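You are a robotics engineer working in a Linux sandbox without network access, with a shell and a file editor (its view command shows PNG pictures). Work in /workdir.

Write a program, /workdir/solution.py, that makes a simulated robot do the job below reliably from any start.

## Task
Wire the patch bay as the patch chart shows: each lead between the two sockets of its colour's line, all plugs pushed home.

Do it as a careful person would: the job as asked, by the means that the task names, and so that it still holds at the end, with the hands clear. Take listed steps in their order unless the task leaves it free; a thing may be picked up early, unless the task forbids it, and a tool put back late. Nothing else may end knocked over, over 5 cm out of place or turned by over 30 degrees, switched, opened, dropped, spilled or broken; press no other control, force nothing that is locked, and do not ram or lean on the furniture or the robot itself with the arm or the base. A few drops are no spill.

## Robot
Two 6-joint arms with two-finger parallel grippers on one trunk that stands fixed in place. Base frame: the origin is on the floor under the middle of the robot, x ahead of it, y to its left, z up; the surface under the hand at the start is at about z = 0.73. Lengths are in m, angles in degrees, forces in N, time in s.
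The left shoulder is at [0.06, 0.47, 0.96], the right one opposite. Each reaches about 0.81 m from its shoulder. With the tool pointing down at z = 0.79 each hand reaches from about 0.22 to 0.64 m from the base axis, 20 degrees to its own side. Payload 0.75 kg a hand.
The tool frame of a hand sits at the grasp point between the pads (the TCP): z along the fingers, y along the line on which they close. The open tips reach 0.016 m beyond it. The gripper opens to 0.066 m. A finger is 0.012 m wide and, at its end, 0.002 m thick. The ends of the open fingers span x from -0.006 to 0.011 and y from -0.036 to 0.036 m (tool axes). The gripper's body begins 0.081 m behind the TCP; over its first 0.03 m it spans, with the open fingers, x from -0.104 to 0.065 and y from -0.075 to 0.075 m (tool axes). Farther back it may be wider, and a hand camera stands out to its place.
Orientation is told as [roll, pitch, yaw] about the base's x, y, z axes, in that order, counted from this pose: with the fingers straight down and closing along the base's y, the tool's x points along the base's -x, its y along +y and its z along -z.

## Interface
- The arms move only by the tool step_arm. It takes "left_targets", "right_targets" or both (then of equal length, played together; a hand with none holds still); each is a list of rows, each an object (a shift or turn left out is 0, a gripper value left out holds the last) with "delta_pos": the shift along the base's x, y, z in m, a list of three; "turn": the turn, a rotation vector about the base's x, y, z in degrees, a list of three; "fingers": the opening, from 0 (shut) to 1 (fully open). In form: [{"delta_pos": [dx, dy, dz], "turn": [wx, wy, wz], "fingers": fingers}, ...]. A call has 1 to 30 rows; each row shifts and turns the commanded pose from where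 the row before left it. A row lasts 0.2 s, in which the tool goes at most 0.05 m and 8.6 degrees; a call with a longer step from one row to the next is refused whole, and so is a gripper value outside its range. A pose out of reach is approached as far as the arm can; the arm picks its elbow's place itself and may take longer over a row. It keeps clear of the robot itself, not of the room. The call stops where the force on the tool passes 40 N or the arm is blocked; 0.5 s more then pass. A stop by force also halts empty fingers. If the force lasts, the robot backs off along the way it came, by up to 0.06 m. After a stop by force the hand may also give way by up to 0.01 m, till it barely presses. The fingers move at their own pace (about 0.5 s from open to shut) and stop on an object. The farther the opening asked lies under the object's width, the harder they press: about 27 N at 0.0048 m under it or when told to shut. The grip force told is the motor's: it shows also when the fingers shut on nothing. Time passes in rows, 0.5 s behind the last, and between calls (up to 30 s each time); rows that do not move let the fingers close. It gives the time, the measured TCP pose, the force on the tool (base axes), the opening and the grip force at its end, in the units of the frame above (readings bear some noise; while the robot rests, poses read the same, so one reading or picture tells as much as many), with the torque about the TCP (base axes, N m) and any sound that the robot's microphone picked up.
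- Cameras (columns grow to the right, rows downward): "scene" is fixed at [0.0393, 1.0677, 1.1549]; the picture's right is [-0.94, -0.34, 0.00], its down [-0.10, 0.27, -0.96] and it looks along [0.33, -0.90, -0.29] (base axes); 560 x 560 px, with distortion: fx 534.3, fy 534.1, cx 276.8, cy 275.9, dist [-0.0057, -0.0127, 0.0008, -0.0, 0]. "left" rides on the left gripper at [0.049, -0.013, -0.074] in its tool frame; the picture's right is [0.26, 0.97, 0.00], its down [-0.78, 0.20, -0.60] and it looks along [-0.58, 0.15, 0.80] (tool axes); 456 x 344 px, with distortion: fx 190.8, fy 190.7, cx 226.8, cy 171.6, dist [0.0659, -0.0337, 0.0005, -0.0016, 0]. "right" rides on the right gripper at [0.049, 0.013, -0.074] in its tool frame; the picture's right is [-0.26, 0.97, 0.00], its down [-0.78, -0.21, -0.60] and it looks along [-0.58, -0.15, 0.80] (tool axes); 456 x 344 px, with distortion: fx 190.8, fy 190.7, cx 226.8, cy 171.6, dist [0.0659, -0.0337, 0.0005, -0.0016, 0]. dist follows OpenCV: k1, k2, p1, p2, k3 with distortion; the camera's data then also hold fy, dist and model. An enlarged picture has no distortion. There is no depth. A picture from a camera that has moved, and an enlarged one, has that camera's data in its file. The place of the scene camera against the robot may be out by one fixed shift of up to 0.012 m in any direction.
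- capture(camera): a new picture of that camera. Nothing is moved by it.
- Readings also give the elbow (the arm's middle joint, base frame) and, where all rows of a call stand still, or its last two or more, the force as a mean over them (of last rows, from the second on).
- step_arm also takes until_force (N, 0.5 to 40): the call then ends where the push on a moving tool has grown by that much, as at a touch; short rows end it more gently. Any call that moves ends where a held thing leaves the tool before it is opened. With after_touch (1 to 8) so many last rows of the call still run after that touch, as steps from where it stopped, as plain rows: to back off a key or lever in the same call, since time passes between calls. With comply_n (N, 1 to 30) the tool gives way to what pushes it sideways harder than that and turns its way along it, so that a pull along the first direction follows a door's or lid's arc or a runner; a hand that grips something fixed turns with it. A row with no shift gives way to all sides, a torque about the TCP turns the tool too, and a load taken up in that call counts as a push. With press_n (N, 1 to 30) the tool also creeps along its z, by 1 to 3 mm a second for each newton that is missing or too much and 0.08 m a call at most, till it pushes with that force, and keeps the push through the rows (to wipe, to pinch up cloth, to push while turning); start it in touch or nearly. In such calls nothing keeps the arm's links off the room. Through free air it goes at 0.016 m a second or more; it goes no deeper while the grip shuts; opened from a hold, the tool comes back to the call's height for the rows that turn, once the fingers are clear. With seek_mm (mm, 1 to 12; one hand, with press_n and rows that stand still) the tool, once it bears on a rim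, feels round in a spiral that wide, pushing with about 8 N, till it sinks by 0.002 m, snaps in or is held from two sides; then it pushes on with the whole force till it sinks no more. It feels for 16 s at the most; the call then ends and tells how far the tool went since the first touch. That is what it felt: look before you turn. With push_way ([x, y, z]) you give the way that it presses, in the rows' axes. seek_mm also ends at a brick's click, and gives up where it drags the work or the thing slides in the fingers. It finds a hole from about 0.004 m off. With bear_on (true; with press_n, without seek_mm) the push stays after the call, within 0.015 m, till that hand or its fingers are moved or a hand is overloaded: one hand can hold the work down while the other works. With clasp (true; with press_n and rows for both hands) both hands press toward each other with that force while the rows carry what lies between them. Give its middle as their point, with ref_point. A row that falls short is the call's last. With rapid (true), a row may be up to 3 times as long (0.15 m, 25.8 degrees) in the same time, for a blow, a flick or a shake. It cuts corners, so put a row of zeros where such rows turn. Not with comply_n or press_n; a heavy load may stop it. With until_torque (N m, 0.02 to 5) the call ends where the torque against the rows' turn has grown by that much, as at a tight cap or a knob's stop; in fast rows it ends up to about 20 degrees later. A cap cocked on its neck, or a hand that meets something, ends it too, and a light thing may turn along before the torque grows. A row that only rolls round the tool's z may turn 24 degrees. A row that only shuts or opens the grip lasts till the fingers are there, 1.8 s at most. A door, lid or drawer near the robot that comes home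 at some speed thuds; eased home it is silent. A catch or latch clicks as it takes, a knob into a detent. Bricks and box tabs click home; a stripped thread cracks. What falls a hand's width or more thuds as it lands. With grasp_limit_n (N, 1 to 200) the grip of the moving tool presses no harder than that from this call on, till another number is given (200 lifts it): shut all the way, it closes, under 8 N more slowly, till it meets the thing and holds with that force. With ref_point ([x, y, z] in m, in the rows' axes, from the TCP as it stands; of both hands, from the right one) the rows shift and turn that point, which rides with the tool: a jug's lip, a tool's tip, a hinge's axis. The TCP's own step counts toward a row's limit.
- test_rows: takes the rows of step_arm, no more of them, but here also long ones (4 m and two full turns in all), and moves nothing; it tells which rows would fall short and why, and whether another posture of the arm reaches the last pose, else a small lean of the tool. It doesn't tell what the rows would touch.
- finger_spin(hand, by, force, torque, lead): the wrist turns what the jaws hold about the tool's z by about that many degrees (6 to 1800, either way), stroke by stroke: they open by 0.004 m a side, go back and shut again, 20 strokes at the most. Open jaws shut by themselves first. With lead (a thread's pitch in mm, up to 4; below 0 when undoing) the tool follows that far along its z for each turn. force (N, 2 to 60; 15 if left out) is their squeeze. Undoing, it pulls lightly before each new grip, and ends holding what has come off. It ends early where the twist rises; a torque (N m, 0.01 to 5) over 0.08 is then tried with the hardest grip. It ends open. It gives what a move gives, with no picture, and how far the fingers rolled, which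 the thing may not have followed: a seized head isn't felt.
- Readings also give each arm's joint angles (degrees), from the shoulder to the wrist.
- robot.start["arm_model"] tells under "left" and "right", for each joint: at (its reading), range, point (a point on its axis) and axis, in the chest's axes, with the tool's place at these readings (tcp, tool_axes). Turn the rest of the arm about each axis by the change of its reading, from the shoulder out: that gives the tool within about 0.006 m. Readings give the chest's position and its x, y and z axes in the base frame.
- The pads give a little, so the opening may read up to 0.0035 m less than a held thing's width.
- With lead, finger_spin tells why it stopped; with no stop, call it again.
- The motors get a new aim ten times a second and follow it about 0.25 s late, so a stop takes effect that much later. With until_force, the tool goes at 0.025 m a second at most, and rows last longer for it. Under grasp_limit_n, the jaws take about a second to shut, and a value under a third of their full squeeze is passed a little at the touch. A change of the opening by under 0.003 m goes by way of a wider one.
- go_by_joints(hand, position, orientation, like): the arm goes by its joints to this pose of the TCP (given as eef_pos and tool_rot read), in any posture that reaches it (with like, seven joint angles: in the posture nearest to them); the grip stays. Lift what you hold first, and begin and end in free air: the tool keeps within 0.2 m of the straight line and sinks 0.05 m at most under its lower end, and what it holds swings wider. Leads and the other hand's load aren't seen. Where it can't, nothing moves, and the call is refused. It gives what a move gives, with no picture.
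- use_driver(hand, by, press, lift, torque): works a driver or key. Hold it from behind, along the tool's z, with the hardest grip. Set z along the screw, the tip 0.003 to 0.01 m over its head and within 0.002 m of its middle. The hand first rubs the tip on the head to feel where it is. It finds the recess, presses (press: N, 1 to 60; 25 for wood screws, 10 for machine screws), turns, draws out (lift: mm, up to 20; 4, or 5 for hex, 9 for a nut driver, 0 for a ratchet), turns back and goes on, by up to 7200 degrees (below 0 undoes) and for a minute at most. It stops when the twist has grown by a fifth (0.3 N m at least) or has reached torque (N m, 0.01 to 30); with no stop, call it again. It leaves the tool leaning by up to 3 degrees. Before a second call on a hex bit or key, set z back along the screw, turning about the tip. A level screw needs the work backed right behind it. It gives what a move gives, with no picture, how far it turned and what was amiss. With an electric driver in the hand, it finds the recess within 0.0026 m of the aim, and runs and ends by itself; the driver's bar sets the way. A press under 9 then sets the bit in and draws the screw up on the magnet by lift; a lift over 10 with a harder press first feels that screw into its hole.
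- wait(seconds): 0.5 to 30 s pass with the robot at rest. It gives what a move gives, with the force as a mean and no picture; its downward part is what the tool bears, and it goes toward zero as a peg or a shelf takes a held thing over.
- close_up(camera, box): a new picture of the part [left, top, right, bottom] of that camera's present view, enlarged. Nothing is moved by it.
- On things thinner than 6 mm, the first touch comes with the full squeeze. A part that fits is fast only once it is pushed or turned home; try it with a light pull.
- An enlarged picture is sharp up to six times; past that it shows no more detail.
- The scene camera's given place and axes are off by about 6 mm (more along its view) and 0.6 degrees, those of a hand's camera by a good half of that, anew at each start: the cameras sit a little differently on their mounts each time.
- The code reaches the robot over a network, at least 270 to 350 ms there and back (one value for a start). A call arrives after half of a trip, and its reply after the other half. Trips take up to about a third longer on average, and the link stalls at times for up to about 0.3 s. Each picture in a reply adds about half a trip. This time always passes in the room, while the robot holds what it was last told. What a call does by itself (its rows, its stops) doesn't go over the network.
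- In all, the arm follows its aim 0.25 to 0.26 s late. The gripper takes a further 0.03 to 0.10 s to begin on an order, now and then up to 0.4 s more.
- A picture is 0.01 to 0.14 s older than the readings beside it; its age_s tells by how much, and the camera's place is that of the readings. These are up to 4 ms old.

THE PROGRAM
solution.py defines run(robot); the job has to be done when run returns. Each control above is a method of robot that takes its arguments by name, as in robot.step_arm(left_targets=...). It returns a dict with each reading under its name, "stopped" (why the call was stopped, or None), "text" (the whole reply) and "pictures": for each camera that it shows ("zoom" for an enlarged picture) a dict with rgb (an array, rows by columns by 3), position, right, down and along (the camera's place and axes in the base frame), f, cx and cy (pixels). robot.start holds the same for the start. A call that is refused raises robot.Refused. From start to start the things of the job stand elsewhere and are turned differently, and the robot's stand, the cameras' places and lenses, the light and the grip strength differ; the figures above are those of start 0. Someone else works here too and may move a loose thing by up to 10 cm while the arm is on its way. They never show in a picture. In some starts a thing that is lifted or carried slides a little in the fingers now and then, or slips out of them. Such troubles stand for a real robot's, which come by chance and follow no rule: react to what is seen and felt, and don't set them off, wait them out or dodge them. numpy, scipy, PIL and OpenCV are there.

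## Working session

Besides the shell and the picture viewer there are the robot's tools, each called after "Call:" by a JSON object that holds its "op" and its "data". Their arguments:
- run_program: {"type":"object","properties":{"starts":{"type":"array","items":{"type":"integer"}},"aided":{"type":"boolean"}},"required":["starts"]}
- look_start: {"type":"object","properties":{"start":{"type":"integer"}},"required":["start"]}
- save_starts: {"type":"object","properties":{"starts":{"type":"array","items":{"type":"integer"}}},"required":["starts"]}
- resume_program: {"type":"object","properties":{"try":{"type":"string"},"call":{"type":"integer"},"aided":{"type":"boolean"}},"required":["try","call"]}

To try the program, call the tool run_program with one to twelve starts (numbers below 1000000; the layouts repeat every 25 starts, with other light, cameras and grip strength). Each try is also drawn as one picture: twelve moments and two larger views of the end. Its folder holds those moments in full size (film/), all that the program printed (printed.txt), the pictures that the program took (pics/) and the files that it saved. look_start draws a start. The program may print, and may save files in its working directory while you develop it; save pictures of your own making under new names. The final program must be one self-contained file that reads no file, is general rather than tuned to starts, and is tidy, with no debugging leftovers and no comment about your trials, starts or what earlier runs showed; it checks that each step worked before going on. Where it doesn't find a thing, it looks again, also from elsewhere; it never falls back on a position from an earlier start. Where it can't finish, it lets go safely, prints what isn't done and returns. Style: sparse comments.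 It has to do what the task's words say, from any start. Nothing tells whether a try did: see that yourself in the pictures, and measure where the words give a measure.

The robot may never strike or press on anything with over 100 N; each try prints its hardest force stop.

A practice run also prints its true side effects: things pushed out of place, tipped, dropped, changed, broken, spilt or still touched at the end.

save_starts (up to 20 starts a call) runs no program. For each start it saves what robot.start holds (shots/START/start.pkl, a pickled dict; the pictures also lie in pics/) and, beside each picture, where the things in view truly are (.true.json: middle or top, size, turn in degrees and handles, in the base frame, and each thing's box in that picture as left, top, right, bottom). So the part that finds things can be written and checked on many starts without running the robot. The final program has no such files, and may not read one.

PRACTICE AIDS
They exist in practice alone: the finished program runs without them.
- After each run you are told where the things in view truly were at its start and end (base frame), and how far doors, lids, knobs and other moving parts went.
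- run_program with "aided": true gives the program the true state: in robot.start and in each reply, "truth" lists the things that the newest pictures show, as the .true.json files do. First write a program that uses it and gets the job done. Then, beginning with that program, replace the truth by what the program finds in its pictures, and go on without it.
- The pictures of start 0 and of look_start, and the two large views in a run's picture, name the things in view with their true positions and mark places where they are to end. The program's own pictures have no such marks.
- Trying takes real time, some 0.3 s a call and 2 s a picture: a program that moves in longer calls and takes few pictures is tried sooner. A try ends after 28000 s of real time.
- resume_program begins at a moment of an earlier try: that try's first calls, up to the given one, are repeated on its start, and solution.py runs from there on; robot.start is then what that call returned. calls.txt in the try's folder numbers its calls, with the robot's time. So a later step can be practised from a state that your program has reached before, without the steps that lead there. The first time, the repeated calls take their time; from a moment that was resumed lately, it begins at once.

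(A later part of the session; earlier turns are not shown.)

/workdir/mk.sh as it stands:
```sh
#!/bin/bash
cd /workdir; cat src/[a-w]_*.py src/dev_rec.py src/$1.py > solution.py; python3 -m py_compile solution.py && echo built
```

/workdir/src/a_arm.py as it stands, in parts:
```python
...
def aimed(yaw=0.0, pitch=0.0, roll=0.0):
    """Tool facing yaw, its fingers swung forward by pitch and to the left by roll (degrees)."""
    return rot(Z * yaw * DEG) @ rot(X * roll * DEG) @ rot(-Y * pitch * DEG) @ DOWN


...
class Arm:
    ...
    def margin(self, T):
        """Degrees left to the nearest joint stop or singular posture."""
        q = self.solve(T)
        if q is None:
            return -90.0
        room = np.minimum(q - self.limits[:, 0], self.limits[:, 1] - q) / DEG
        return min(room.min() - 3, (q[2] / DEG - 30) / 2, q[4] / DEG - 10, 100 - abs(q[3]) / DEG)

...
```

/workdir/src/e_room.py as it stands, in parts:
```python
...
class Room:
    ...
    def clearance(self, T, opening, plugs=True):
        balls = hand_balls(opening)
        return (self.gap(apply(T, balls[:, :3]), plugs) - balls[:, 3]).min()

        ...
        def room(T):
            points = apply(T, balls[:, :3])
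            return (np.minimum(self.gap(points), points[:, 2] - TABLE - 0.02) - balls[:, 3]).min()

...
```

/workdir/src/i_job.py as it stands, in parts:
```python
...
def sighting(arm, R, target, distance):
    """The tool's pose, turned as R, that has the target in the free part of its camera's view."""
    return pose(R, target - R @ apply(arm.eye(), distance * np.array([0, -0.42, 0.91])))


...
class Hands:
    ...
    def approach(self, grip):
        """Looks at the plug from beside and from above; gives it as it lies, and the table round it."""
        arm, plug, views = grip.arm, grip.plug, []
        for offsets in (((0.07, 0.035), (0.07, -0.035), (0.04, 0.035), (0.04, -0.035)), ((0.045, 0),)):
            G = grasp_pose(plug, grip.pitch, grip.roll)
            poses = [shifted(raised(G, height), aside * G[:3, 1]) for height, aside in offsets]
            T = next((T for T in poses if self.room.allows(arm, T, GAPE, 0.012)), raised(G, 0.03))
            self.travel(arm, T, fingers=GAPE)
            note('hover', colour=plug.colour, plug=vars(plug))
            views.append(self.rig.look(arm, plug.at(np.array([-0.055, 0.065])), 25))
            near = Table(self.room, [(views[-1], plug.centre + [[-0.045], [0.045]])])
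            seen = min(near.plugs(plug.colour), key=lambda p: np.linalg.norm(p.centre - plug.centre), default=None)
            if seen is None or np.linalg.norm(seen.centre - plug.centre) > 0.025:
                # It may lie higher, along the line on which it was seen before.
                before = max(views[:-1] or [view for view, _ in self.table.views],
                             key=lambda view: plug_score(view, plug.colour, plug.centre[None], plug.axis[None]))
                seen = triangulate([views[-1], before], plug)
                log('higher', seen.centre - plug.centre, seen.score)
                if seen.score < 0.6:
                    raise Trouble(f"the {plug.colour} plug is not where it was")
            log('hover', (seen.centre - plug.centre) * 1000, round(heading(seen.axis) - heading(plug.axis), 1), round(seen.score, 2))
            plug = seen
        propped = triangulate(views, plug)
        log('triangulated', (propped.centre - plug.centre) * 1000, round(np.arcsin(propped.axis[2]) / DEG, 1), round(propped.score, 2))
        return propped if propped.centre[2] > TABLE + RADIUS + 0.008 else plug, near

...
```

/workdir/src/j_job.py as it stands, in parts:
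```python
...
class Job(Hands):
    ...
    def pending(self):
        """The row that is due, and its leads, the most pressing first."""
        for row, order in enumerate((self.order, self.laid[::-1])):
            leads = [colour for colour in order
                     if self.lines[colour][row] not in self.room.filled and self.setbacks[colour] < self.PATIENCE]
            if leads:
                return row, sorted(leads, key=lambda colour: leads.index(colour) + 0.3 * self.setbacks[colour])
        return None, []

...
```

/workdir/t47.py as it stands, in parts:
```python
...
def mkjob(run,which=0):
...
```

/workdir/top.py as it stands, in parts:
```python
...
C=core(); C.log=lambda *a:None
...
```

```bash
cd /workdir && cat src/b_grid.py src/d_plugs.py src/f_chart.py src/g_table.py
```

```text
# ---------------------------------------------------------------- rows of sockets

def dark_spots(rgb, most=90):
    """Centres of the most distinct dark, round spots."""
    grey = rgb.max(2).astype(np.float32)
    grey = np.minimum(grey / (cv2.dilate(cv2.blur(grey, (3, 3)), np.ones((25, 25))) + 25), 1)
    best = np.zeros_like(grey)
    for sigma in (2.0, 2.8, 4.0, 5.6):
        soft = cv2.GaussianBlur(grey, (0, 0), sigma)
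        xx, yy, xy = (cv2.Sobel(soft, cv2.CV_32F, i, j) for i, j in ((2, 0), (0, 2), (1, 1)))
        best = np.maximum(best, sigma ** 2 * ((xx + yy) / 2 - np.hypot((xx - yy) / 2, xy)))
    best = cv2.GaussianBlur(best, (0, 0), 1.0)
    v, u = np.nonzero((best == cv2.dilate(best, np.ones((7, 7)))) & (best > 0.25 * best.max()))
    order = np.argsort(-best[v, u])[:most]
    return np.c_[u, v][order].astype(float)


def even_runs(points, least):
    """Runs of points in line whose spacing changes only as perspective changes it."""
    runs = []
    for a, p in enumerate(points):
        for b in np.argsort(np.linalg.norm(points - p, axis=1))[1:9]:
            run, step = [a, b], points[b] - p
            while np.linalg.norm(step) > 8:
                miss = (points - points[run[-1]] - step) @ np.array([step, [-step[1], step[0]]]).T / (step @ step)
                miss = np.hypot(miss[:, 0], 2 * miss[:, 1])
                if miss.min() > 0.25:
                    break
                run.append(miss.argmin())
                step = points[run[-1]] - points[run[-2]]
            if len(run) >= least:
                runs.append(run)
    return runs


def find_grids(view):
    """Patterns of two rows of eight spots, as pixels: lower row first, columns from the left."""
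    spots = dark_spots(view.rgb)
    rays = view.rays(spots)
    flat = rays[:, :2] / rays[:, 2:] * view.lens["f"]
    world = rays @ view.pose[:3, :3].T
    runs = [r for r in even_runs(flat, 8) if len(r) == 8 and np.cross(world[r[0]], world[r[-1]])[2] < 0]
    model = np.array([[c, r] for r in range(2) for c in range(8)], float)
    grids = []
    for lower, upper in itertools.permutations(runs, 2):
        if set(lower) & set(upper) or (world[upper, 2] < world[lower, 2]).any():
            continue
        H = cv2.findHomography(model, flat[lower + upper])[0]
        if H is not None:
            fitted = cv2.perspectiveTransform(model[None], H)[0]
            miss = np.linalg.norm(fitted - flat[lower + upper], axis=1).max()
            if miss < 2.5:
                grids.append((miss, spots[lower + upper]))
    return [grid for _, grid in sorted(grids, key=lambda g: g[0])]


# ---------------------------------------------------------------- plugs

# Tints as the logarithms of red and of blue over green, with the panel as white.
TINTS = {"red": (1.1, -0.05), "orange": (0.62, -0.9), "yellow": (0.15, -1.1), "green": (-0.8, -0.55),
         "blue": (-0.55, 0.62), "purple": (0.42, 0.68), "white": (0.0, 0.0)}
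# The table's tint, and how a deep shadow shifts every tint.
WOOD, SHADOW = np.array([0.26, -0.46]), np.array([0.14, -0.33])
# A plug's radius, and the places of its parts along it from the middle of its coloured body.
RADIUS, SHOULDER, TIP, TAIL = 0.007, 0.015, 0.045, -0.025
CROSS = cv2.getStructuringElement(cv2.MORPH_CROSS, (3, 3))


def ramp(value, zero, one):
    return np.clip((value - zero) / (one - zero), 0, 1).astype(np.float32)


def shades(view):
    """How surely each pixel has each lead's colour, or is black, grey or wood."""
    rgb = cv2.GaussianBlur(view.rgb.astype(np.float32) + 3, (0, 0), 0.7) / view.arm.white
    tint = np.log(rgb[..., ::2] / rgb[..., 1:2]) - WOOD
    value, plain = rgb.max(2), np.linalg.norm(tint, axis=2) < 0.15
    levels = view.arm.levels
    levels.append(np.median(value[plain]) if plain.sum() > 500 else np.percentile(value, 70))
    value /= max(levels[-1], 0.9 * np.median(levels))
    tint -= ramp(np.log(value), -0.3, -1)[..., None] * SHADOW
    ways = np.array(list(TINTS.values())) - WOOD
    nearest = np.argmax(tint @ ways.T - (ways ** 2).sum(1) / 2, axis=2)
    lit = ramp(value, 0.25, 0.4)
    maps = {name: lit * (nearest == k) * ramp(tint @ way / (way @ way), 0.3, 0.7)
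            for k, (name, way) in enumerate(zip(TINTS, ways))}
    maps["black"] = 1 - lit
    maps["grey"] = np.maximum(maps["white"], maps["black"])
    wood = maps["wood"] = ramp(np.linalg.norm(tint, axis=2), 0.28, 0.14) * ramp(value, 0.2, 0.3)
    light = (cv2.blur(wood * value, (61, 61)) + 0.03) / (cv2.blur(wood, (61, 61)) + 0.03)
    # White blurs into the wood beside it, and so does blue to a thin grey line.
    maps["white"] = cv2.erode(maps["white"] * ramp(value / np.clip(light + 0.05, 0.6, 1), 0.65, 0.9), CROSS)
    return maps


def climb(score, start, steps, rounds=4):
    """Pattern search for the best parameters; score takes many sets at once."""
    moves = lattice(*[(0, -1, 1)] * len(start))
    best, steps = np.array(start, float), np.array(steps, float)
    for _ in range(rounds):
        for _ in range(8):
            scores = score(best + moves * steps)
            best = best + moves[scores.argmax()] * steps
            if not scores.argmax():
                break
        steps /= 2
    return best, scores.max()


def plug_score(view, colour, centres, axes):
    """How well plugs with these middles and directions match the picture, from 0 to 1."""
    sight = unit(centres - view.pose[:3, 3])
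    side = unit(np.cross(axes, sight))
    lean = (axes * sight).sum(1, keepdims=True)
    slant = np.abs(lean) / np.sqrt(1 - lean ** 2)

    def mean(name, along, across, bulge=0):
        s, t = (g.ravel() for g in np.meshgrid(along, across))
        s = s + bulge * np.sign(s) * slant * np.sqrt(np.maximum(RADIUS ** 2 - t ** 2, 0))
        points = centres[:, None] + s[..., None] * axes[:, None] + t[:, None] * side[:, None]
        return sample(view.shades[name], view.project(points)).mean(1)

    length = np.linspace(-0.012, 0.012, 7)
    body = mean(colour, length, np.linspace(-0.0058, 0.0058, 5))
    beside = mean(colour, length, [-0.0082, 0.0082])
    ends = (mean(colour, [-0.0135, 0.0135], [-0.005, 0.005], 1) - mean(colour, [-0.0165, 0.0165], [-0.005, 0.005], 1))
    reach = np.linspace(0.025, 0.041, 6)
    pin = mean("grey", reach, [-0.0022, 0, 0.0022]) - 0.5 * mean("grey", reach, [-0.0042, 0.0042])
    relief = mean("black", [-0.019, -0.022], [-0.0015, 0.0015]) - mean("black", [0.019, 0.022], [-0.0015, 0.0015]) / 2
    cable = mean(colour, [-0.029, -0.033], [0]) - mean(colour, [0.029, 0.033], [0])
    return 0.5 * body - 0.3 * beside + 0.15 * ends + 0.2 * pin + 0.1 * relief + 0.05 * cable


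class Plug:
    def __init__(self, colour, centre, axis, score):
        self.colour, self.centre, self.axis, self.score = colour, centre, axis, score

    def at(self, along):
        return self.centre + np.multiply.outer(along, self.axis)

    def moved(self, T):
        return Plug(self.colour, apply(T, self.centre), T[:3, :3] @ self.axis, self.score)


def lying(params):
    x, y, yaw = params.T
    return np.c_[x, y, 0 * x + TABLE + RADIUS], np.c_[np.cos(yaw), np.sin(yaw), 0 * x]


def trailing(view, plug):
    """How well a cable shows behind a plug, farther out than a pin would reach."""
    ways = level(heading(-plug.axis) + np.arange(-40, 41, 4))
    points = plug.at(-0.03) + np.multiply.outer(np.arange(0.02, 0.036, 0.003), ways)
    return sample(view.shades[plug.colour], view.project(points)).mean(0).max()


def find_plugs(view, colour, region, in_sight=lambda point: True):
    """Plugs of this colour that lie on the table within the bounds of these points."""
    cell, low, high = 0.0015, np.min(region, 0)[:2], np.max(region, 0)[:2]
    grid = np.dstack(np.broadcast_arrays(*np.ix_(*map(np.arange, low, high, (cell, cell))), TABLE + RADIUS))
    px = view.project(grid)
    cover = cv2.GaussianBlur(sample(view.shades[colour], px) * view.inside(px), (0, 0), 0.005 / cell)
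    seeds = grid[(cover == cv2.dilate(cover, np.ones((7, 7)))) & (cover > 0.5)][:20]
    around = lattice(*[np.arange(-0.008, 0.009, 0.004)] * 2, np.arange(0, 360, 10) * DEG)

    def score(params):
        return plug_score(view, colour, *lying(params))

    plugs = []
    for seed in filter(in_sight, seeds):
        starts = around + [*seed[:2], 0]
        scores = score(starts)
        # Two plugs that touch show as one patch.
        while scores.max() > 0.3:
            first = starts[scores.argmax()]
            tries = [climb(score, first + [0, 0, flip], [0.002, 0.002, 6 * DEG]) for flip in (0, np.pi)]
            both = [Plug(colour, *(v[0] for v in lying(best[None])), value) for best, value in tries]
            plugs.append(max(both, key=lambda plug: plug.score + 0.25 * trailing(view, plug)))
            scores[np.abs((starts - first) @ level(first[2] / DEG + 90)) < 0.009] = 0
    return [plug for plug in plugs if plug.score > 0.45]


def triangulate(views, plug):
    """The plug as several views show it together; it may be propped up."""
    sight = plug.centre - views[-1].pose[:3, 3]

    def placed(params):
        x, y, rise, yaw, tilt = params.T[..., None]
        centres = plug.centre + x * X + y * Y + rise * sight / sight[2]
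        return centres, np.cos(tilt) * level(yaw[:, 0]) + np.sin(tilt) * Z

    def score(params):
        return np.mean([plug_score(view, plug.colour, *placed(params)) for view in views], 0)

    rises = TABLE + RADIUS + np.arange(0, 0.06, 0.003) - plug.centre[2]
    starts = lattice([0], [0], rises, heading(plug.axis) + np.array([0, -10, 10]), np.arange(-40, 41, 10) * DEG)
    best, value = climb(score, starts[score(starts).argmax()], [0.001, 0.001, 0.003, 3, 5 * DEG], 2)
    return Plug(plug.colour, *(v[0] for v in placed(best[None])), value)


def distinct(sightings):
    """Each plug once, the surest first, from the plugs found in each of several views."""
    kept = {}
    for plug, k in sorted(((p, k) for k, plugs in enumerate(sightings) for p in plugs), key=lambda s: -s[0].score):
        if all(np.linalg.norm(plug.centre - p.centre) > (0.012 if kept[p] == k else 0.02) for p in kept):
            kept[plug] = k
    return list(kept)


# Points on a plug's edges, seen from behind: place along it, radius, angle round it, and slope if on a flank.
FAR, NEAR = np.r_[112:145:8, -144:-111:8], np.r_[-60:61:12]
EDGES = np.array(
    [(place, radius, angle * DEG, np.nan) for place, radius, angles in (
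        (-0.0242, 0.0029, FAR), (-0.0152, 0.0041, NEAR), (-0.0147, 0.0063, FAR), (0.0148, 0.0068, NEAR),
        (0.0442, 0.003, NEAR)) for angle in angles]
    + [(place, radius + slope * (place - first), side * 90 * DEG, slope) for first, last, radius, slope in (
        (-0.023, -0.017, 0.0031, 0.12), (-0.012, 0.012, 0.0067, 0), (0.026, 0.043, 0.0031, 0))
       for place in np.linspace(first, last, 8) for side in (1, -1)])


def outlines(centres, axes, eye):
    """Points on the edges of many plugs, and the edges' normals across the line of sight."""
    place, radius, angle, slope = EDGES.T[..., None]
    centres, axes, flank = centres[:, None], axes[:, None], ~np.isnan(slope)
    side = unit(np.cross(axes, centres - eye))
    near = np.cross(axes, side)
    angle = angle - flank * np.sign(angle) * radius / ((eye - centres) * near).sum(2, keepdims=True)
    out = np.cos(angle) * near + np.sin(angle) * side
    points = centres + place * axes + radius * out
    tangents = np.where(flank, axes + np.nan_to_num(slope) * out, np.cos(angle) * side - np.sin(angle) * near)
    return points, unit(np.cross(tangents, points - eye))


def edge_score(view, centres, axes, upto=TIP):
    points, normals = (v[:, EDGES[:, 0] <= upto] for v in outlines(centres, axes, view.pose[:3, 3]))
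    a, b = (sample(view.soft, view.project(points + s * normals)) for s in (0.0005, -0.0005))
    return np.minimum(np.linalg.norm(a - b, axis=2) / 2, 1).mean(1)


def edge_offsets(view, points, normals, reach):
    """How far along the normals the picture's edges lie, and how distinct they are."""
    cell = 0.25 * np.linalg.norm(points[0] - view.pose[:3, 3]) / view.lens["f"]
    t = np.arange(-int(2 * reach / cell) - 4, int(2 * reach / cell) + 5) * cell
    line = sample(view.soft, view.project(points[:, None] + t[:, None] * normals[:, None]))
    step, t = np.linalg.norm(line[:, 8:] - line[:, :-8], axis=2), t[4:-4]
    step = cv2.blur(step, (3, 1))
    peak = (step == cv2.dilate(step, np.ones((1, 7)))) * np.sqrt(step) * np.exp(-0.5 * (t / reach) ** 2)
    best = peak.argmax(1)
    return t[best], ramp(step[np.arange(len(best)), best], 0.15, 0.8) * (np.abs(t[best]) < 1.9 * reach)


def fit_outline(view, plug, spread):
    """The plug nearby whose outline follows the picture; spread is for its shift and turn in the tool's axes."""
    prior, R = plug, np.kron(np.eye(2), view.tool[:3, :3])
    weights = R @ np.diag(np.array(spread) ** -2.0) @ R.T
    for reach in (0.0006, 0.0004, 0.0003):
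        points, normals = (v[0] for v in outlines(plug.centre[None], plug.axis[None], view.pose[:3, 3]))
        offsets, trust = edge_offsets(view, points, normals, reach)
        trust *= view.inside(view.project(points), 3)
        J = np.c_[normals, np.cross(points - plug.centre, normals)]
        back = np.r_[prior.centre - plug.centre, np.cross(plug.axis, prior.axis)]
        step = np.zeros(6)
        for _ in range(5):
            w = trust / (1 + ((offsets - J @ step) / (0.5 * reach)) ** 2) / 0.0004 ** 2
            step = np.linalg.solve(J.T * w @ J + weights, J.T @ (w * offsets) + weights @ back)
        agreed = np.mean(trust * (np.abs(offsets - J @ step) < 0.0003))
        plug = Plug(plug.colour, plug.centre + step[:3], rot(step[3:]) @ plug.axis, agreed)
    return plug


def find_held(view, guess):
    """The plug between the fingers, in the tool frame."""
    R = view.tool[:3, :3]

    def placed(params):
        along, y, lift, tilt = params.T[..., None]
        up = np.cross(Y, guess.axis)
        centres = guess.centre + along * guess.axis + y * Y + lift * up
        return apply(view.tool, centres), (np.cos(tilt) * guess.axis + np.sin(tilt) * up) @ R.T

    def score(params):
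        return edge_score(view, *placed(params))

    fits = []
    for slide, tilt in ((2, 4), (8, 12), (14, 36)):
        grid = lattice(range(-slide, slide + 1), (-0.8, 0, 0.8), [0], range(-tilt, tilt + 1, 2))
        grid *= [0.001, 0.001, 0.001, DEG]
        for start in grid[np.argsort(-score(grid))[:2]]:
            best = climb(score, start, [0.0005, 0.0003, 0.001, DEG], 2)[0]
            plug = Plug(guess.colour, *(v[0] for v in placed(best[None])), 0)
            fits.append(fit_outline(view, plug, [0.002, 0.0007, 0.002, DEG, 5 * DEG, DEG]))
        plug = max(fits, key=lambda p: p.score)
        if plug.score > 0.8:
            break
    return plug.moved(inv(view.tool))


def find_snare(view, plug):
    """The way away from another cable that lies over this lifted plug, or None."""
    side = unit(np.cross(plug.axis, plug.centre - view.pose[:3, 3]))
< truncated lines 303-305 >
...(np.abs(across) > 0.009) | (along < -0.024)
    for colour in sorted(set(TINTS) - {plug.colour}):
        count, patches = cv2.connectedComponents(np.uint8(sample(view.shades[colour], px) > 0.5))
        for patch in (patches == k for k in range(1, count)):
            if patch[body].mean() > 0.05 and patch[beyond].sum() > 100:
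                return -np.sign(across[patch & body].mean()) * unit(side * [1, 1, 0])
    return None


def find_seated(view, colour, mouth):
    """The plug that stands in a socket, in the frame of its mouth, or None."""
    places = lattice(np.arange(-0.046, -0.008, 0.0005), np.arange(-0.003, 0.0031, 0.0005), [0])
    centres, axes = apply(mouth, places), np.tile(mouth[:3, 0], (len(places), 1))
    edges, tints = edge_score(view, centres, axes, SHOULDER), plug_score(view, colour, centres, axes)
    best = np.argmax(edges + tints / 2)
    log('seated', colour, places[best, :2] * 1000, round(edges[best], 2), round(tints[best], 2))
    return Plug(colour, places[best], X, edges[best]) if edges[best] > 0.6 and tints[best] > 0.3 else None


# ---------------------------------------------------------------- the chart

DOTS = SOCKETS * [1, 0.048 / 0.033, 0.057 / 0.040]


def read_chart(view):
    """The chart's pose and, for each colour, its lower and upper socket; None if it does not show well."""
    for grid in find_grids(view):
        rays = view.rays(grid)
        _, turn, shift = cv2.solvePnP(DOTS, rays[:, :2] / rays[:, 2:], np.eye(3), None, flags=cv2.SOLVEPNP_SQPNP)
        board = view.pose @ pose(rot(turn), shift[:, 0])
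        warp = cv2.findHomography(DOTS[:, 1:], rays[:, :2] / rays[:, 2:])[0]

        def colours(points):
            flat = np.c_[points[:, 1:], np.ones(len(points))] @ warp.T
            return sample(view.rgb.astype(np.float32) + 3, pixels(view.lens, flat * np.sign(flat[:, 2:])))

        fits = {}
        for lower, upper in itertools.product(range(8), range(8, 16)):
            line = np.linspace(DOTS[lower], DOTS[upper], 41)[7:-7]
            aside = 0.005 * unit(np.cross(X, line[-1] - line[0]))
            ink, paper = colours(line), np.maximum(colours(line + aside), colours(line - aside))
            tint = np.log(ink[:, ::2] / ink[:, 1:2]) - np.median(np.log(paper[:, ::2] / paper[:, 1:2]), 0)
            strong = np.linalg.norm(tint, axis=1) > 0.25
            nearest = np.argmax(tint @ unit(np.array(list(TINTS.values())) + 1e-9)[:-1].T, 1)
            for k, name in enumerate(TINTS):
                fits[name, lower, upper] = np.mean(strong & (nearest == k))
            outline = np.maximum(*(np.min([colours(line + s * t * aside).mean(1) for t in (0.3, 0.45, 0.6)], 0)
                                   for s in (1, -1)))
            fits["white", lower, upper] = np.mean(~strong & (ink.mean(1) > 1.06 * outline))
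        lines = {}
        for name in TINTS:
            (second, _), (first, ends) = sorted((fit, key[1:]) for key, fit in fits.items() if key[0] == name)[-2:]
            if first > 0.55 and first > second + 0.15:
                lines[name] = ends
        if len(set(itertools.chain(*lines.values()))) == 2 * len(TINTS):
            return board, lines
    return None


# ---------------------------------------------------------------- the table top

LENGTH, STRIDE, CORD, CELL = 0.27, 0.005, 0.0022, 0.002
# A cable is set in a U. Its hand is 1 if it leads to the left of the plug it was traced from, else -1.
Cable = collections.namedtuple("Cable", "colour path hand score")
# A place for a whole lead, and the move that brings it there: "drag", "lift", or a lift with a "trail" at its end.
Bed = collections.namedtuple("Bed", "cost bend yaw move")
TRAIL = 0.11
# Waiting leads lie in lanes at these distances from the table's edge; the outer lanes are filled first.
LANES, LANE_COSTS = np.array([0.065, 0.15, 0.235, 0.32]), np.array([0, 20, 20, 0])


def mirrored(half):
    return np.r_[half, np.multiply(half, [1, -1])]


# A lead at rest, measured from the middle of its bend: along it and across it.
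SPAN = 0.145
U_CABLE = mirrored([(0, 0.004), (0.002, 0.013), (0.008, 0.022), (0.014, 0.029),
                    *lattice(np.arange(0.02, 0.11, 0.01), [0.036])])
U_PLUGS = mirrored(lattice(np.arange(0.115, 0.2, 0.01), np.arange(0.008, 0.04, 0.01)))
U_OUTLINE = mirrored([(0, 0.01), (0.03, 0.037), (SPAN + TIP, 0.033)])


def laid_out(shape, origins, axes):
    return origins[:, None] + shape[:, :1] * axes[:, None] + shape[:, 1:] * np.cross(Z, axes)[:, None]


def mate_of(plug, hand, spread):
    """Where a lead's other plug lies when the U is spread open by this angle."""
    back, aside = (np.interp(spread, (0, 25, 50, 70, 90), v)
                   for v in ((0, 0.055, 0.095, 0.122, 0.155), (0.043, 0.098, 0.127, 0.14, 0.15)))
    yaw = heading(plug.axis)
    centre = plug.centre - back * level(yaw) + hand * aside * level(yaw + 90)
    return Plug(plug.colour, np.r_[centre[:2], TABLE + RADIUS], level(yaw + hand * spread), 1)


def dragged(cable, bends, share=1.0):
    """A lead's bend and heading after this share of a straight pull of its bend to these places."""
    start = cable.path[len(cable.path) // 2]
    back = heading((start - bends).T)
    skew = heading(cable.path[[0, -1]].mean(0) - start) - back
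    fading = np.exp(-share * np.linalg.norm(bends - start, axis=-1) / SPAN)
    return start + share * (bends - start), back + 2 * np.arctan(fading * np.tan(skew * DEG / 2)) / DEG


def remembered(method):
    def recall(self, key):
        if (method, key) not in self.known:
            self.known[method, key] = method(self, key)
        return self.known[method, key]
    return recall


class Table:
    """What lies on the table, as some views show it, each within its region."""

    def __init__(self, room, views):
        self.room, self.views, self.known = room, views, {}
        for view, _ in views:
            view.shades["white"] *= room.table_mask(view)

    @remembered
    def plugs(self, colour):
        found = [find_plugs(view, colour, region, functools.partial(self.in_sight, view)) for view, region in self.views]
        return [plug for plug in distinct(found) if plug.centre[0] > self.room.edge - 0.01]

    def in_sight(self, view, point):
        ray = np.linspace(point, view.pose[:3, 3], 100)
        return self.room.gap(ray, plugs=False).min() > 0 and self.room.plug_gap(ray).min() > 0.005

    def shades(self, points, *names):
        """How surely each view shows one of these shades at each point."""
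        spots = [(view, view.project(points)) for view, _ in self.views]
        return np.array([view.inside(px) * sum(sample(view.shades[name], px) for name in names) for view, px in spots])

    def shade(self, points, *names):
        return self.shades(points, *names).max(0)

    def clutter(self, points, *ignoring):
        """The share of these points that is not seen to be bare table."""
        return 1 - np.minimum(1.5 * self.shade(points, "wood", *ignoring), 1).mean(-1)

    def front_edge(self):
        x, y, _ = self.room.middle
        xs = x + np.arange(-0.29, -0.19, 0.001)
        wood = self.shade(lattice(xs, y + np.arange(-0.5, 0.5, 0.005), [TABLE]).reshape(len(xs), -1, 3), "wood").mean(1)
        return xs[2 + np.argmax(wood[4:] - wood[:-4])]

    @remembered
    def taken(self, colour):
        """A map of where the other leads lie; what is hidden counts a little."""
        grid = np.dstack(np.broadcast_arrays(*np.meshgrid(*(np.arange(n) for n in (260, 640))), 0)) * CELL + self.corner
        taken = 0.15 * (1 - np.minimum(1.5 * self.shade(grid, "wood"), 1))
        # Pins show as white.
        for (_, region), others in zip(self.views, self.shades(grid, *set(TINTS) - {colour} | {"white"})):
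            taken = np.maximum(taken, others * ((grid > region.min(0)) & (grid < region.max(0)))[..., :2].all(2))
        for plug in self.plugs(colour)[:2]:
            for line, width in ((plug.at(np.array([TAIL, TIP])), 9), (self.trace(plug).path, 5)):
                cv2.polylines(taken, [np.int32((line - self.corner)[:, :2] / CELL + 0.5)], False, 0, width)
        return cv2.blur(cv2.dilate(cv2.blur(taken, (2, 2)), np.ones((4, 4))), (3, 3))

    @property
    def corner(self):
        return self.room.middle - [0.28, 0.64, -CORD]

    def taken_at(self, colour, points):
        cells = np.array_split((points - self.corner)[..., :2] / CELL, len(points) // 9000 + 1)
        return np.concatenate([sample(self.taken(colour), part) for part in cells])

    def crowding(self, colour, points):
        """How much other leads are in the way of each set of points."""
        taken = self.taken_at(colour, points)
        return taken.mean(1) + 0.08 * taken.max(1)

    def crossed(self, cable):
        """Whether another lead shows on both sides of this cable somewhere."""
        aside = 0.009 * np.cross(Z, unit(np.gradient(cable.path, axis=0)))
        sides = self.taken_at(cable.colour, cable.path + [aside, -aside])
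        return cv2.dilate(sides, np.ones((1, 7))).min(0).max() > 0.55

    @remembered
    def trace(self, plug):
        """Follows the cable from a plug to its other end."""
        turns, start = np.array([0, 4, -4, 10, -10, 18, -18, 30, -30]), plug.at(TAIL)
        paths, yaws, scores = start[None, None], np.array([heading(-plug.axis)]), np.zeros(1)
        mates = [p for p in self.plugs(plug.colour)[:2] if p.score > 0.55 and np.linalg.norm(p.centre - plug.centre) > 0.01]
        for run in np.arange(STRIDE, LENGTH + 0.001, STRIDE):
            yaws = np.add.outer(yaws, turns).ravel()
            ends = np.repeat(paths[:, -1], len(turns), 0) + STRIDE * level(yaws)
            ends[:, 2] = np.interp(run, (0.02, 0.12), (start[2], TABLE + CORD))
            own = self.shade(ends, plug.colour)
            scores = np.add.outer(scores, -0.5 * (turns / 30) ** 2).ravel() + own
            scores -= 0.6 * (1 - own) * self.shade(ends, "wood")
            # Where the cable does not show, it is taken to head for the other plug.
            leg = min(LENGTH - run, 0.05)
            short = sum(np.linalg.norm(ends - mate.at(TAIL - leg), axis=1) - (LENGTH - run - leg) for mate in mates[:1])
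            order = np.argsort(100 * np.maximum(short, 0) - scores)
            cells = np.c_[ends[:, :2] / 0.0015, yaws / 10].round()[order] @ [1e8, 1e4, 1]
            best = order[np.sort(np.unique(cells, return_index=True)[1])[:250]]
            paths = np.concatenate([paths[best // len(turns)], ends[best, None]], 1)
            yaws, scores = yaws[best], scores[best]
        return Cable(plug.colour, paths[0], 1 if yaws[0] < heading(-plug.axis) else -1, scores[0] / len(paths[0]))

    def outline(self, cable, first, last):
        """Points along a lead's cable and a part of its plugs, close together."""
        ends = [plug.at(np.arange(first, last, 0.001)) for plug in self.plugs(cable.colour)[:2]]
        return np.concatenate([*np.linspace(cable.path[2:-3], cable.path[3:-2], 5, endpoint=False), *ends])

    def lies_on(self, upper, lower):
        """Whether the first of these leads hides the second where they cross."""
        points = self.outline(lower, -0.012, 0.012)
        gaps = np.linalg.norm(points[:, None, :2] - self.outline(upper, TAIL, TIP)[:, :2], axis=2).min(1)
        if gaps.min() > 0.002:
            return False
        seen = self.shades(points[gaps < 0.015], lower.colour)
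        return (seen[seen.sum(1).argmax(), gaps[gaps < 0.015] < 0.004] < 0.3).sum() >= 3

    def cord(self, colour, point, yaw):
        """The nearest straight bit of this cable: its middle and heading, or None."""
        aside, turn = lattice(np.arange(-0.018, 0.0181, 0.0005), np.arange(-45, 46, 5)).T
        centres, axes = point + aside[:, None] * level(yaw + 90), level(yaw + turn)
        on, off = (self.shade(laid_out(lattice(np.linspace(-0.006, 0.006, 7), across), centres, axes), colour).mean(1)
                   for across in ((-0.0015, 0, 0.0015), (-0.0045, 0.0045)))
        scores = on - off - 10 * np.abs(aside) - 0.002 * np.abs(turn)
        best = scores.argmax()
        log('cord', round(aside[best] * 1000, 1), turn[best], round(scores[best], 2))
        return (centres[best], yaw + turn[best]) if scores[best] > 0.45 else None

    def berths(self, colour, centres, axes):
        """The cost of laying plugs of this colour here: each needs bare table round it."""
        points = laid_out(lattice(np.arange(-0.03, 0.05, 0.005), np.arange(-0.024, 0.025, 0.004)), centres, axes)
        return 100 * self.crowding(colour, points) + self.room.hazard(points[:, ::11])

    def overlap(self, colour, bends, yaws):
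        """The cost of the other leads under a whole lead that lies so."""
        return sum(weight * self.crowding(colour, laid_out(shape, bends, level(yaws)))
                   for weight, shape in ((300, U_PLUGS), (200, U_CABLE)))

    def beds(self, cable, move, aside):
        """Beds for a lead, either aside or in the middle."""
        room, colour = self.room, cable.colour
        x, y, yaws = lattice(np.arange(0.03, 0.38, 0.005), np.arange(-0.55, 0.56, 0.02),
                             [0] if move == "drag" else range(-180, 180, 15)).T
        bends, costs = np.c_[x, y, 0 * x] + [room.edge, room.middle[1], TABLE + CORD], 25.0 + 10 * (move == "lift")
        if move == "drag":
            (start, first), (_, yaws) = dragged(cable, bends, 0), dragged(cable, bends)
            # Plugs catch on a cable that crosses their lead.
            costs = 60 * self.crossed(cable) + 1000.0 * (((start - bends) * level(first)).sum(1) < 0.015)
        axes = level(yaws)
        inset = x + SPAN * axes[:, 0]
        if move != "drag":
            # Plugs that are lowered onto the table may topple sideways.
            costs += 1000 * (inset < 0.1) + 1000 * np.maximum(0.125 - inset, 0)
        if aside:
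            costs += np.min(500 * (np.abs(x[:, None] - LANES) + np.abs(inset[:, None] - LANES)) + LANE_COSTS, 1)
            costs += 15 * (axes[:, 1] * y > 0) + 20 * np.abs(np.abs(y) - 0.5) + 1000 * (np.abs(y) < 0.25)
        else:
            costs += 1000 * (np.abs(bends[:, 1] + SPAN * axes[:, 1]) > 0.16) + 1000 * (x.round(3) * 1000 % 10 > 1)
        bends, yaws, axes, costs = (v[costs < 200] for v in (bends, yaws, axes, costs))
        outline = laid_out(U_OUTLINE, bends, axes)
        costs += room.hazard(outline) + 1000 * aside * room.work_area(outline, 0.02).max(1)
        if move == "trail":
            costs += room.hazard(outline + TRAIL * axes[:, None])
        bends, yaws, axes, costs = (v[costs < 200] for v in (bends, yaws, axes, costs))
        if len(bends):
            costs += self.overlap(colour, bends, yaws)
            if move == "drag":
                costs += sum(self.overlap(colour, *dragged(cable, bends, share)) for share in (0.4, 0.7)) / 6
            if move == "trail":
                costs += self.overlap(colour, bends + TRAIL * axes, yaws) / 3
        return [Bed(*bed, move) for bed in zip(costs, bends, yaws)]
```

```bash
cd /workdir && sed -i 's/if seen.score < 0.6:/if seen.score < 0.56:/' src/i_job.py && sed -i 's/leads.index(colour) + 0.3 \* self.setbacks/leads.index(colour) + 0.2 * self.setbacks/' src/j_job.py && bash mk.sh x_full && cat top.py | head -30 && cat > t81.py <<'E'
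from t47 import *
import glob
for run in ['016_start44','016_start46','016_start33','016_start41']:
    job=mkjob(run)
    for dy in (-0.06,0,0.06):
      for dx in (-0.03,0.03):
        out=[]
        for arm in job.arms:
            mid=job.room.middle+[dx,dy,0]
            T=C.sighting(arm,C.aimed(-10*arm.sign,38),mid+0.05*Z,0.29)
            out.append((arm.side,round(arm.margin(T),1),round(job.room.clearance(T,C.OPEN),3),T[:3,3].round(2)))
        print(run,mid.round(2),out)
E
python3 t81.py
```

```text
built
from lib import *
from mont import mont
import sys
C=core(); C.log=lambda *a:None
def top(views,place,cell=0.0012):
    """rectified top view from four overview tiles"""
    x=place[0]+np.arange(0.13,-0.29,-cell); y=place[1]+np.arange(0.6,-0.6,-cell)
    G=np.dstack(np.broadcast_arrays(x[:,None],y[None,:],0.735))
    out=np.zeros(G.shape,np.uint8); best=np.full(G.shape[:2],-1e9)
    for v in views:
        px=v.project(G); im=C.sample(v.rgb,px); h,w=v.rgb.shape[:2]
        q=np.minimum(np.minimum(px[...,0],w-px[...,0]),np.minimum(px[...,1],h-px[...,1])*3)
        q=np.where(q<0,-1e8,np.minimum(q,60)-100*np.abs(G[...,1]-v.pose[1,3])-200*(cv2.blur(im.max(2),(15,15))<45))
        m=(q>best)&(q>-1e7); out[m]=im[m]; best[m]=q[m]
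    return (255*(out[:,:,::-1]/255.)**0.75).astype('u1').copy()
def overs(path):
    rig,bay,V=replay(C,path); O=[v for v in V if v.tag=='over']
    return [O[i:i+4] for i in range(0,len(O)-3,4)]
if __name__=='__main__':
    ims=[]
    for spec in sys.argv[3:]:
        run,ns=spec.split(':'); O=overs(f'runs/{run}/rec.pkl')
        for n in ns.split(','):
            if n=='L': o=next(o for o in O if len(o[0].kw['filled'])>=7)
            elif n=='E': o=O[-1]
            else: o=min(O,key=lambda o:abs(o[-1].n-int(n)))
            im=top(o,o[0].kw['place']); cv2.putText(im,f'{run} {o[-1].n}',(5,20),0,0.7,(0,255,255),2); ims.append(im)
    mont(ims,sys.argv[1],int(sys.argv[2]),1.0)
016_start44 [ 0.4  -0.1   0.73] [('left', np.float64(14.6), np.float64(0.109), array([ 0.26, -0.08,  0.94])), ('right', np.float64(39.5), np.float64(0.108), array([ 0.26, -0.13,  0.94]))]
016_start44 [ 0.46 -0.1   0.73] [('left', np.float64(11.6), np.float64(0.121), array([ 0.32, -0.08,  0.94])), ('right', np.float64(34.4), np.float64(0.117), array([ 0.32, -0.13,  0.94]))]
016_start44 [ 0.4  -0.04  0.73] [('left', np.float64(25.7), np.float64(0.109), array([ 0.26, -0.02,  0.94])), ('right', np.float64(37.7), np.float64(0.108), array([ 0.26, -0.07,  0.94]))]
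016_start44 [ 0.46 -0.04  0.73] [('left', np.float64(23.4), np.float64(0.123), array([ 0.32, -0.02,  0.94])), ('right', np.float64(35.6), np.float64(0.12), array([ 0.32, -0.07,  0.94]))]
016_start44 [0.4  0.02 0.73] [('left', np.float64(34.1), np.float64(0.109), array([0.26, 0.04, 0.94])), ('right', np.float64(29.9), np.float64(0.108), array([ 0.26, -0.01,  0.94]))]
016_start44 [0.46 0.02 0.73] [('left', np.float64(32.0), np.float64(0.124), array([0.32, 0.04, 0.94])), ('right', np.float64(27.8), np.float64(0.122), array([ 0.32, -0.01,  0.94]))]
016_start46 [ 0.42 -0.1   0.73] [('left', np.float64(14.9), np.float64(0.107), array([ 0.29, -0.08,  0.94])), ('right', np.float64(37.6), np.float64(0.113), array([ 0.29, -0.12,  0.94]))]
016_start46 [ 0.48 -0.1   0.73] [('left', np.float64(11.4), np.float64(0.12), array([ 0.35, -0.08,  0.94])), ('right', np.float64(33.3), np.float64(0.119), array([ 0.35, -0.12,  0.94]))]
016_start46 [ 0.42 -0.04  0.73] [('left', np.float64(25.7), np.float64(0.107), array([ 0.29, -0.02,  0.94])), ('right', np.float64(35.2), np.float64(0.113), array([ 0.29, -0.06,  0.94]))]
016_start46 [ 0.48 -0.04  0.73] [('left', np.float64(23.0), np.float64(0.12), array([ 0.35, -0.02,  0.94])), ('right', np.float64(32.5), np.float64(0.119), array([ 0.35, -0.06,  0.94]))]
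016_start46 [0.42 0.02 0.73] [('left', np.float64(34.1), np.float64(0.107), array([0.29, 0.04, 0.94])), ('right', np.float64(27.1), np.float64(0.113), array([0.29, 0.  , 0.94]))]
016_start46 [0.48 0.02 0.73] [('left', np.float64(31.5), np.float64(0.12), array([0.35, 0.04, 0.94])), ('right', np.float64(24.3), np.float64(0.119), array([0.35, 0.  , 0.94]))]
016_start33 [ 0.42 -0.1   0.73] [('left', np.float64(13.4), np.float64(0.114), array([ 0.29, -0.08,  0.94])), ('right', np.float64(39.7), np.float64(0.112), array([ 0.29, -0.12,  0.94]))]
016_start33 [ 0.48 -0.1   0.73] [('left', np.float64(9.5), np.float64(0.124), array([ 0.35, -0.08,  0.94])), ('right', np.float64(35.2), np.float64(0.122), array([ 0.35, -0.12,  0.94]))]
016_start33 [ 0.42 -0.04  0.73] [('left', np.float64(24.7), np.float64(0.114), array([ 0.29, -0.02,  0.94])), ('right', np.float64(36.1), np.float64(0.112), array([ 0.29, -0.06,  0.94]))]
016_start33 [ 0.48 -0.04  0.73] [('left', np.float64(21.9), np.float64(0.123), array([ 0.35, -0.02,  0.94])), ('right', np.float64(33.5), np.float64(0.121), array([ 0.35, -0.06,  0.94]))]
016_start33 [0.42 0.02 0.73] [('left', np.float64(33.2), np.float64(0.114), array([0.29, 0.04, 0.94])), ('right', np.float64(28.2), np.float64(0.112), array([ 0.29, -0.  ,  0.94]))]
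016_start33 [0.48 0.02 0.73] [('left', np.float64(30.7), np.float64(0.122), array([0.35, 0.04, 0.94])), ('right', np.float64(25.5), np.float64(0.119), array([ 0.35, -0.  ,  0.94]))]
016_start41 [ 0.42 -0.1   0.73] [('left', np.float64(14.8), np.float64(0.112), array([ 0.27, -0.08,  0.94])), ('right', np.float64(38.4), np.float64(0.107), array([ 0.27, -0.12,  0.94]))]
016_start41 [ 0.48 -0.1   0.73] [('left', np.float64(11.6), np.float64(0.13), array([ 0.33, -0.08,  0.94])), ('right', np.float64(33.7), np.float64(0.127), array([ 0.33, -0.12,  0.94]))]
016_start41 [ 0.42 -0.04  0.73] [('left', np.float64(25.7), np.float64(0.112), array([ 0.27, -0.02,  0.94])), ('right', np.float64(36.4), np.float64(0.107), array([ 0.27, -0.06,  0.94]))]
016_start41 [ 0.48 -0.04  0.73] [('left', np.float64(23.2), np.float64(0.13), array([ 0.33, -0.02,  0.94])), ('right', np.float64(34.1), np.float64(0.127), array([ 0.33, -0.06,  0.94]))]
016_start41 [0.42 0.02 0.73] [('left', np.float64(34.1), np.float64(0.112), array([0.27, 0.04, 0.94])), ('right', np.float64(28.4), np.float64(0.107), array([0.27, 0.  , 0.94]))]
016_start41 [0.48 0.02 0.73] [('left', np.float64(31.8), np.float64(0.129), array([0.33, 0.04, 0.94])), ('right', np.float64(26.0), np.float64(0.127), array([0.33, 0.  , 0.94]))]
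```

```bash
cd /workdir && bash mk.sh x_short
```

```text
built
```

Call:
{"op": "run_program", "data": {"starts": [69,71,28,36]}}

```text
start 69: the program ran to its end; ended at 489 s after 210 calls; force stops 0; side effects: none; picture: runs/017_start69/film.png
truly, at the start (base frame, m): red patch lead middle [0.373, 0.209, 0.733]; red patch plug middle [0.387, 0.109, 0.737], turned 175.0 degrees; red patch plug middle [0.343, 0.113, 0.737], turned 175.0 degrees; yellow patch lead middle [0.289, -0.347, 0.733]; yellow patch plug middle [0.241, -0.259, 0.737], turned 16.0 degrees; yellow patch plug middle [0.283, -0.247, 0.737], turned 16.0 degrees; green patch lead middle [0.44, 0.287, 0.733]; green patch plug middle [0.466, 0.189, 0.737], turned -177.0 degrees; green patch plug middle [0.422, 0.187, 0.737], turned -177.0 degrees; blue patch lead middle [0.377, -0.268, 0.733]; blue patch plug middle [0.356, -0.169, 0.737], turned -1.0 degrees; blue patch plug middle [0.4, -0.17, 0.737], turned -1.0 degrees; orange patch lead middle [0.35, 0.324, 0.733]; orange patch plug middle [0.369, 0.224, 0.737], turned 178.0 degrees; orange patch plug middle [0.325, 0.226, 0.737], turned 178.0 degrees; white patch lead middle [0.23, 0.048, 0.733]
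truly, at the end (base frame, m): red patch lead middle [0.277, 0.372, 0.733]; red patch plug middle [0.285, 0.478, 0.737], turned -15.0 degrees; red patch plug middle [0.318, 0.457, 0.737], turned -9.0 degrees; yellow patch lead middle [0.456, -0.481, 0.733]; yellow patch plug middle [0.456, -0.378, 0.737], turned -12.0 degrees; yellow patch plug middle [0.501, -0.393, 0.737], turned -11.0 degrees; green patch lead middle [0.435, 0.457, 0.733]; green patch plug middle [0.473, 0.361, 0.737], turned -174.0 degrees; green patch plug middle [0.407, 0.356, 0.737], turned 179.0 degrees; blue patch lead middle [0.291, -0.48, 0.741]; blue patch plug middle [0.28, -0.378, 0.737], turned -7.0 degrees; blue patch plug middle [0.334, -0.389, 0.737], turned -11.0 degrees; orange patch lead middle [0.412, 0.237, 0.736]; orange patch plug middle [0.313, 0.248, 0.737], turned -85.0 degrees; orange patch plug middle [0.313, 0.217, 0.737], turned -90.0 degrees; white patch lead middle [0.376, -0.483, 0.736]
Not done: red to socket 3 of the lower row; red to socket 1 of the upper row; orange to socket 8 of the lower row; orange to socket 5 of the upper row; yellow to socket 1 of the lower row; yellow to socket 2 of the upper row; green to socket 5 of the lower row; green to socket 3 of the upper row; blue to socket 2 of the lower row; blue to socket 4 of the upper row; purple to socket 6 of the lower row; purple to socket 8 of the upper row; white to socket 4 of the lower row; white to socket 6 of the upper row

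start 71: the program ran to its end; ended at 448 s after 216 calls; force stops 0; side effects: none; picture: runs/017_start71/film.png
truly, at the start (base frame, m): red patch lead middle [0.373, 0.276, 0.733]; red patch plug middle [0.402, 0.179, 0.737], turned -176.0 degrees; red patch plug middle [0.358, 0.176, 0.737], turned -176.0 degrees; yellow patch lead middle [0.257, -0.4, 0.733]; yellow patch plug middle [0.248, -0.3, 0.737], turned -8.0 degrees; yellow patch plug middle [0.292, -0.305, 0.737], turned -8.0 degrees; green patch lead middle [0.455, 0.289, 0.733]; green patch plug middle [0.477, 0.19, 0.737], turned 180.0 degrees; green patch plug middle [0.433, 0.19, 0.737], turned -180.0 degrees; blue patch lead middle [0.362, -0.236, 0.733]; blue patch plug middle [0.378, -0.136, 0.737], turned -22.0 degrees; blue patch plug middle [0.419, -0.153, 0.737], turned -22.0 degrees; orange patch lead middle [0.235, 0.242, 0.733]; orange patch plug middle [0.304, 0.168, 0.737], turned -150.0 degrees; orange patch plug middle [0.266, 0.146, 0.737], turned -150.0 degrees; white patch lead middle [0.416, 0.064, 0.733]
truly, at the end (base frame, m): red patch lead middle [0.291, 0.466, 0.733]; red patch plug middle [0.362, 0.391, 0.737], turned -151.0 degrees; red patch plug middle [0.304, 0.364, 0.737], turned -159.0 degrees; yellow patch lead middle [0.276, -0.474, 0.733]; yellow patch plug middle [0.248, -0.374, 0.737], turned 2.0 degrees; yellow patch plug middle [0.303, -0.378, 0.737], turned -1.0 degrees; green patch lead middle [0.429, 0.468, 0.733]; green patch plug middle [0.485, 0.381, 0.737], turned -164.0 degrees; green patch plug middle [0.41, 0.362, 0.737], turned -175.0 degrees; blue patch lead middle [0.36, -0.472, 0.733]; blue patch plug middle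 [0.329, -0.375, 0.737], turned 3.0 degrees; blue patch plug middle [0.389, -0.373, 0.737], turned -3.0 degrees; orange patch lead middle [0.333, -0.164, 0.743]; orange patch plug middle [0.451, -0.151, 0.766], turned -90.0 degrees; orange patch plug middle [0.39, -0.25, 0.737], turned -122.0 degrees; white patch lead middle [0.443, -0.397, 0.733]
Not done: red to socket 3 of the lower row; red to socket 1 of the upper row; orange to socket 5 of the upper row; yellow to socket 1 of the lower row; yellow to socket 2 of the upper row; green to socket 5 of the lower row; green to socket 3 of the upper row; blue to socket 2 of the lower row; blue to socket 4 of the upper row; purple to socket 6 of the lower row; purple to socket 8 of the upper row; white to socket 4 of the lower row; white to socket 6 of the upper row

start 28: the program ran to its end; ended at 454 s after 189 calls; force stops 0; side effects: none; picture: runs/017_start28/film.png
truly, at the start (base frame, m): red patch lead middle [0.353, 0.287, 0.733]; red patch plug middle [0.359, 0.187, 0.737], turned 173.0 degrees; red patch plug middle [0.315, 0.192, 0.737], turned 173.0 degrees; yellow patch lead middle [0.302, -0.231, 0.734]; yellow patch plug middle [0.264, -0.136, 0.737], turned 9.0 degrees; yellow patch plug middle [0.307, -0.132, 0.737], turned 12.0 degrees; green patch lead middle [0.452, 0.385, 0.733]; green patch plug middle [0.473, 0.287, 0.737], turned 180.0 degrees; green patch plug middle [0.429, 0.287, 0.737], turned 180.0 degrees; blue patch lead middle [0.357, -0.196, 0.736]; blue patch plug middle [0.35, -0.097, 0.737], turned -10.0 degrees; blue patch plug middle [0.394, -0.101, 0.737], turned -9.0 degrees; orange patch lead middle [0.296, 0.432, 0.733]; orange patch plug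 middle [0.323, 0.334, 0.737], turned -178.0 degrees; white patch lead middle [0.409, 0.185, 0.733]; white patch plug middle [0.43, 0.087, 0.737], turned 180.0 degrees
truly, at the end (base frame, m): red patch lead middle [0.388, 0.365, 0.733]; red patch plug middle [0.386, 0.263, 0.737], turned 167.0 degrees; red patch plug middle [0.331, 0.278, 0.737], turned 162.0 degrees; yellow patch lead middle [0.274, -0.379, 0.734]; yellow patch plug middle [0.27, -0.273, 0.737], turned -13.0 degrees; yellow patch plug middle [0.352, -0.302, 0.737], turned -33.0 degrees; green patch lead middle [0.421, 0.564, 0.733]; green patch plug middle [0.474, 0.473, 0.737], turned -165.0 degrees; green patch plug middle [0.405, 0.463, 0.737], turned -173.0 degrees; blue patch lead middle [0.35, -0.373, 0.733]; blue patch plug middle [0.34, -0.271, 0.737], turned -10.0 degrees; blue patch plug middle [0.404, -0.283, 0.737], turned -17.0 degrees; orange patch lead middle [0.297, 0.432, 0.733]; orange patch plug middle [0.321, 0.334, 0.737], turned 180.0 degrees; white patch lead middle [0.449, -0.241, 0.739]; white patch plug middle [0.483, -0.141, 0.737], turned -35.0 degrees
Not done: red to socket 3 of the lower row; red to socket 1 of the upper row; orange to socket 8 of the lower row; orange to socket 5 of the upper row; yellow to socket 1 of the lower row; yellow to socket 2 of the upper row; green to socket 5 of the lower row; green to socket 3 of the upper row; blue to socket 2 of the lower row; blue to socket 4 of the upper row; purple to socket 6 of the lower row; purple to socket 8 of the upper row; white to socket 4 of the lower row; white to socket 6 of the upper row

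start 36: the program ran to its end; ended at 466 s after 231 calls; force stops 0; side effects: none; picture: runs/017_start36/film.png
truly, at the start (base frame, m): red patch lead middle [0.414, 0.4, 0.733]; red patch plug middle [0.446, 0.304, 0.737], turned -175.0 degrees; red patch plug middle [0.402, 0.3, 0.737], turned -175.0 degrees; yellow patch lead middle [0.443, -0.126, 0.733]; yellow patch plug middle [0.411, -0.031, 0.737], turned 6.0 degrees; yellow patch plug middle [0.455, -0.026, 0.737], turned 6.0 degrees; green patch lead middle [0.438, 0.257, 0.733]; green patch plug middle [0.453, 0.191, 0.737], turned -147.0 degrees; green patch plug middle [0.416, 0.167, 0.737], turned -147.0 degrees; blue patch lead middle [0.322, -0.223, 0.733]; blue patch plug middle [0.304, -0.123, 0.737], turned -2.0 degrees; blue patch plug middle [0.348, -0.125, 0.737], turned -2.0 degrees; orange patch lead middle [0.28, 0.363, 0.733]; orange patch plug middle [0.343, 0.284, 0.737], turned -154.0 degrees; orange patch plug middle [0.303, 0.265, 0.737], turned -154.0 degrees; white patch lead middle [0.384, 0.156, 0.733]
truly, at the end (base frame, m): red patch lead middle [0.408, 0.566, 0.733]; red patch plug middle [0.454, 0.47, 0.737], turned -167.0 degrees; red patch plug middle [0.378, 0.466, 0.737], turned 178.0 degrees; yellow patch lead middle [0.412, -0.413, 0.733]; yellow patch plug middle [0.402, -0.309, 0.737], turned -8.0 degrees; yellow patch plug middle [0.464, -0.324, 0.737], turned -15.0 degrees; green patch lead middle [0.388, 0.506, 0.737]; green patch plug middle [0.432, 0.45, 0.737], turned -123.0 degrees; green patch plug middle [0.394, 0.411, 0.737], turned -130.0 degrees; blue patch lead middle [0.315, -0.391, 0.733]; blue patch plug middle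 [0.292, -0.289, 0.737], turned -1.0 degrees; blue patch plug middle [0.356, -0.295, 0.737], turned -8.0 degrees; orange patch lead middle [0.382, -0.065, 0.744]; orange patch plug middle [0.5, -0.05, 0.766], turned -90.0 degrees; orange patch plug middle [0.428, -0.164, 0.737], turned -134.0 degrees; white patch lead middle [0.337, -0.37, 0.735]
Not done: red to socket 3 of the lower row; red to socket 1 of the upper row; orange to socket 5 of the upper row; yellow to socket 1 of the lower row; yellow to socket 2 of the upper row; green to socket 5 of the lower row; green to socket 3 of the upper row; blue to socket 2 of the lower row; blue to socket 4 of the upper row; purple to socket 6 of the lower row; purple to socket 8 of the upper row; white to socket 4 of the lower row; white to socket 6 of the upper row
```

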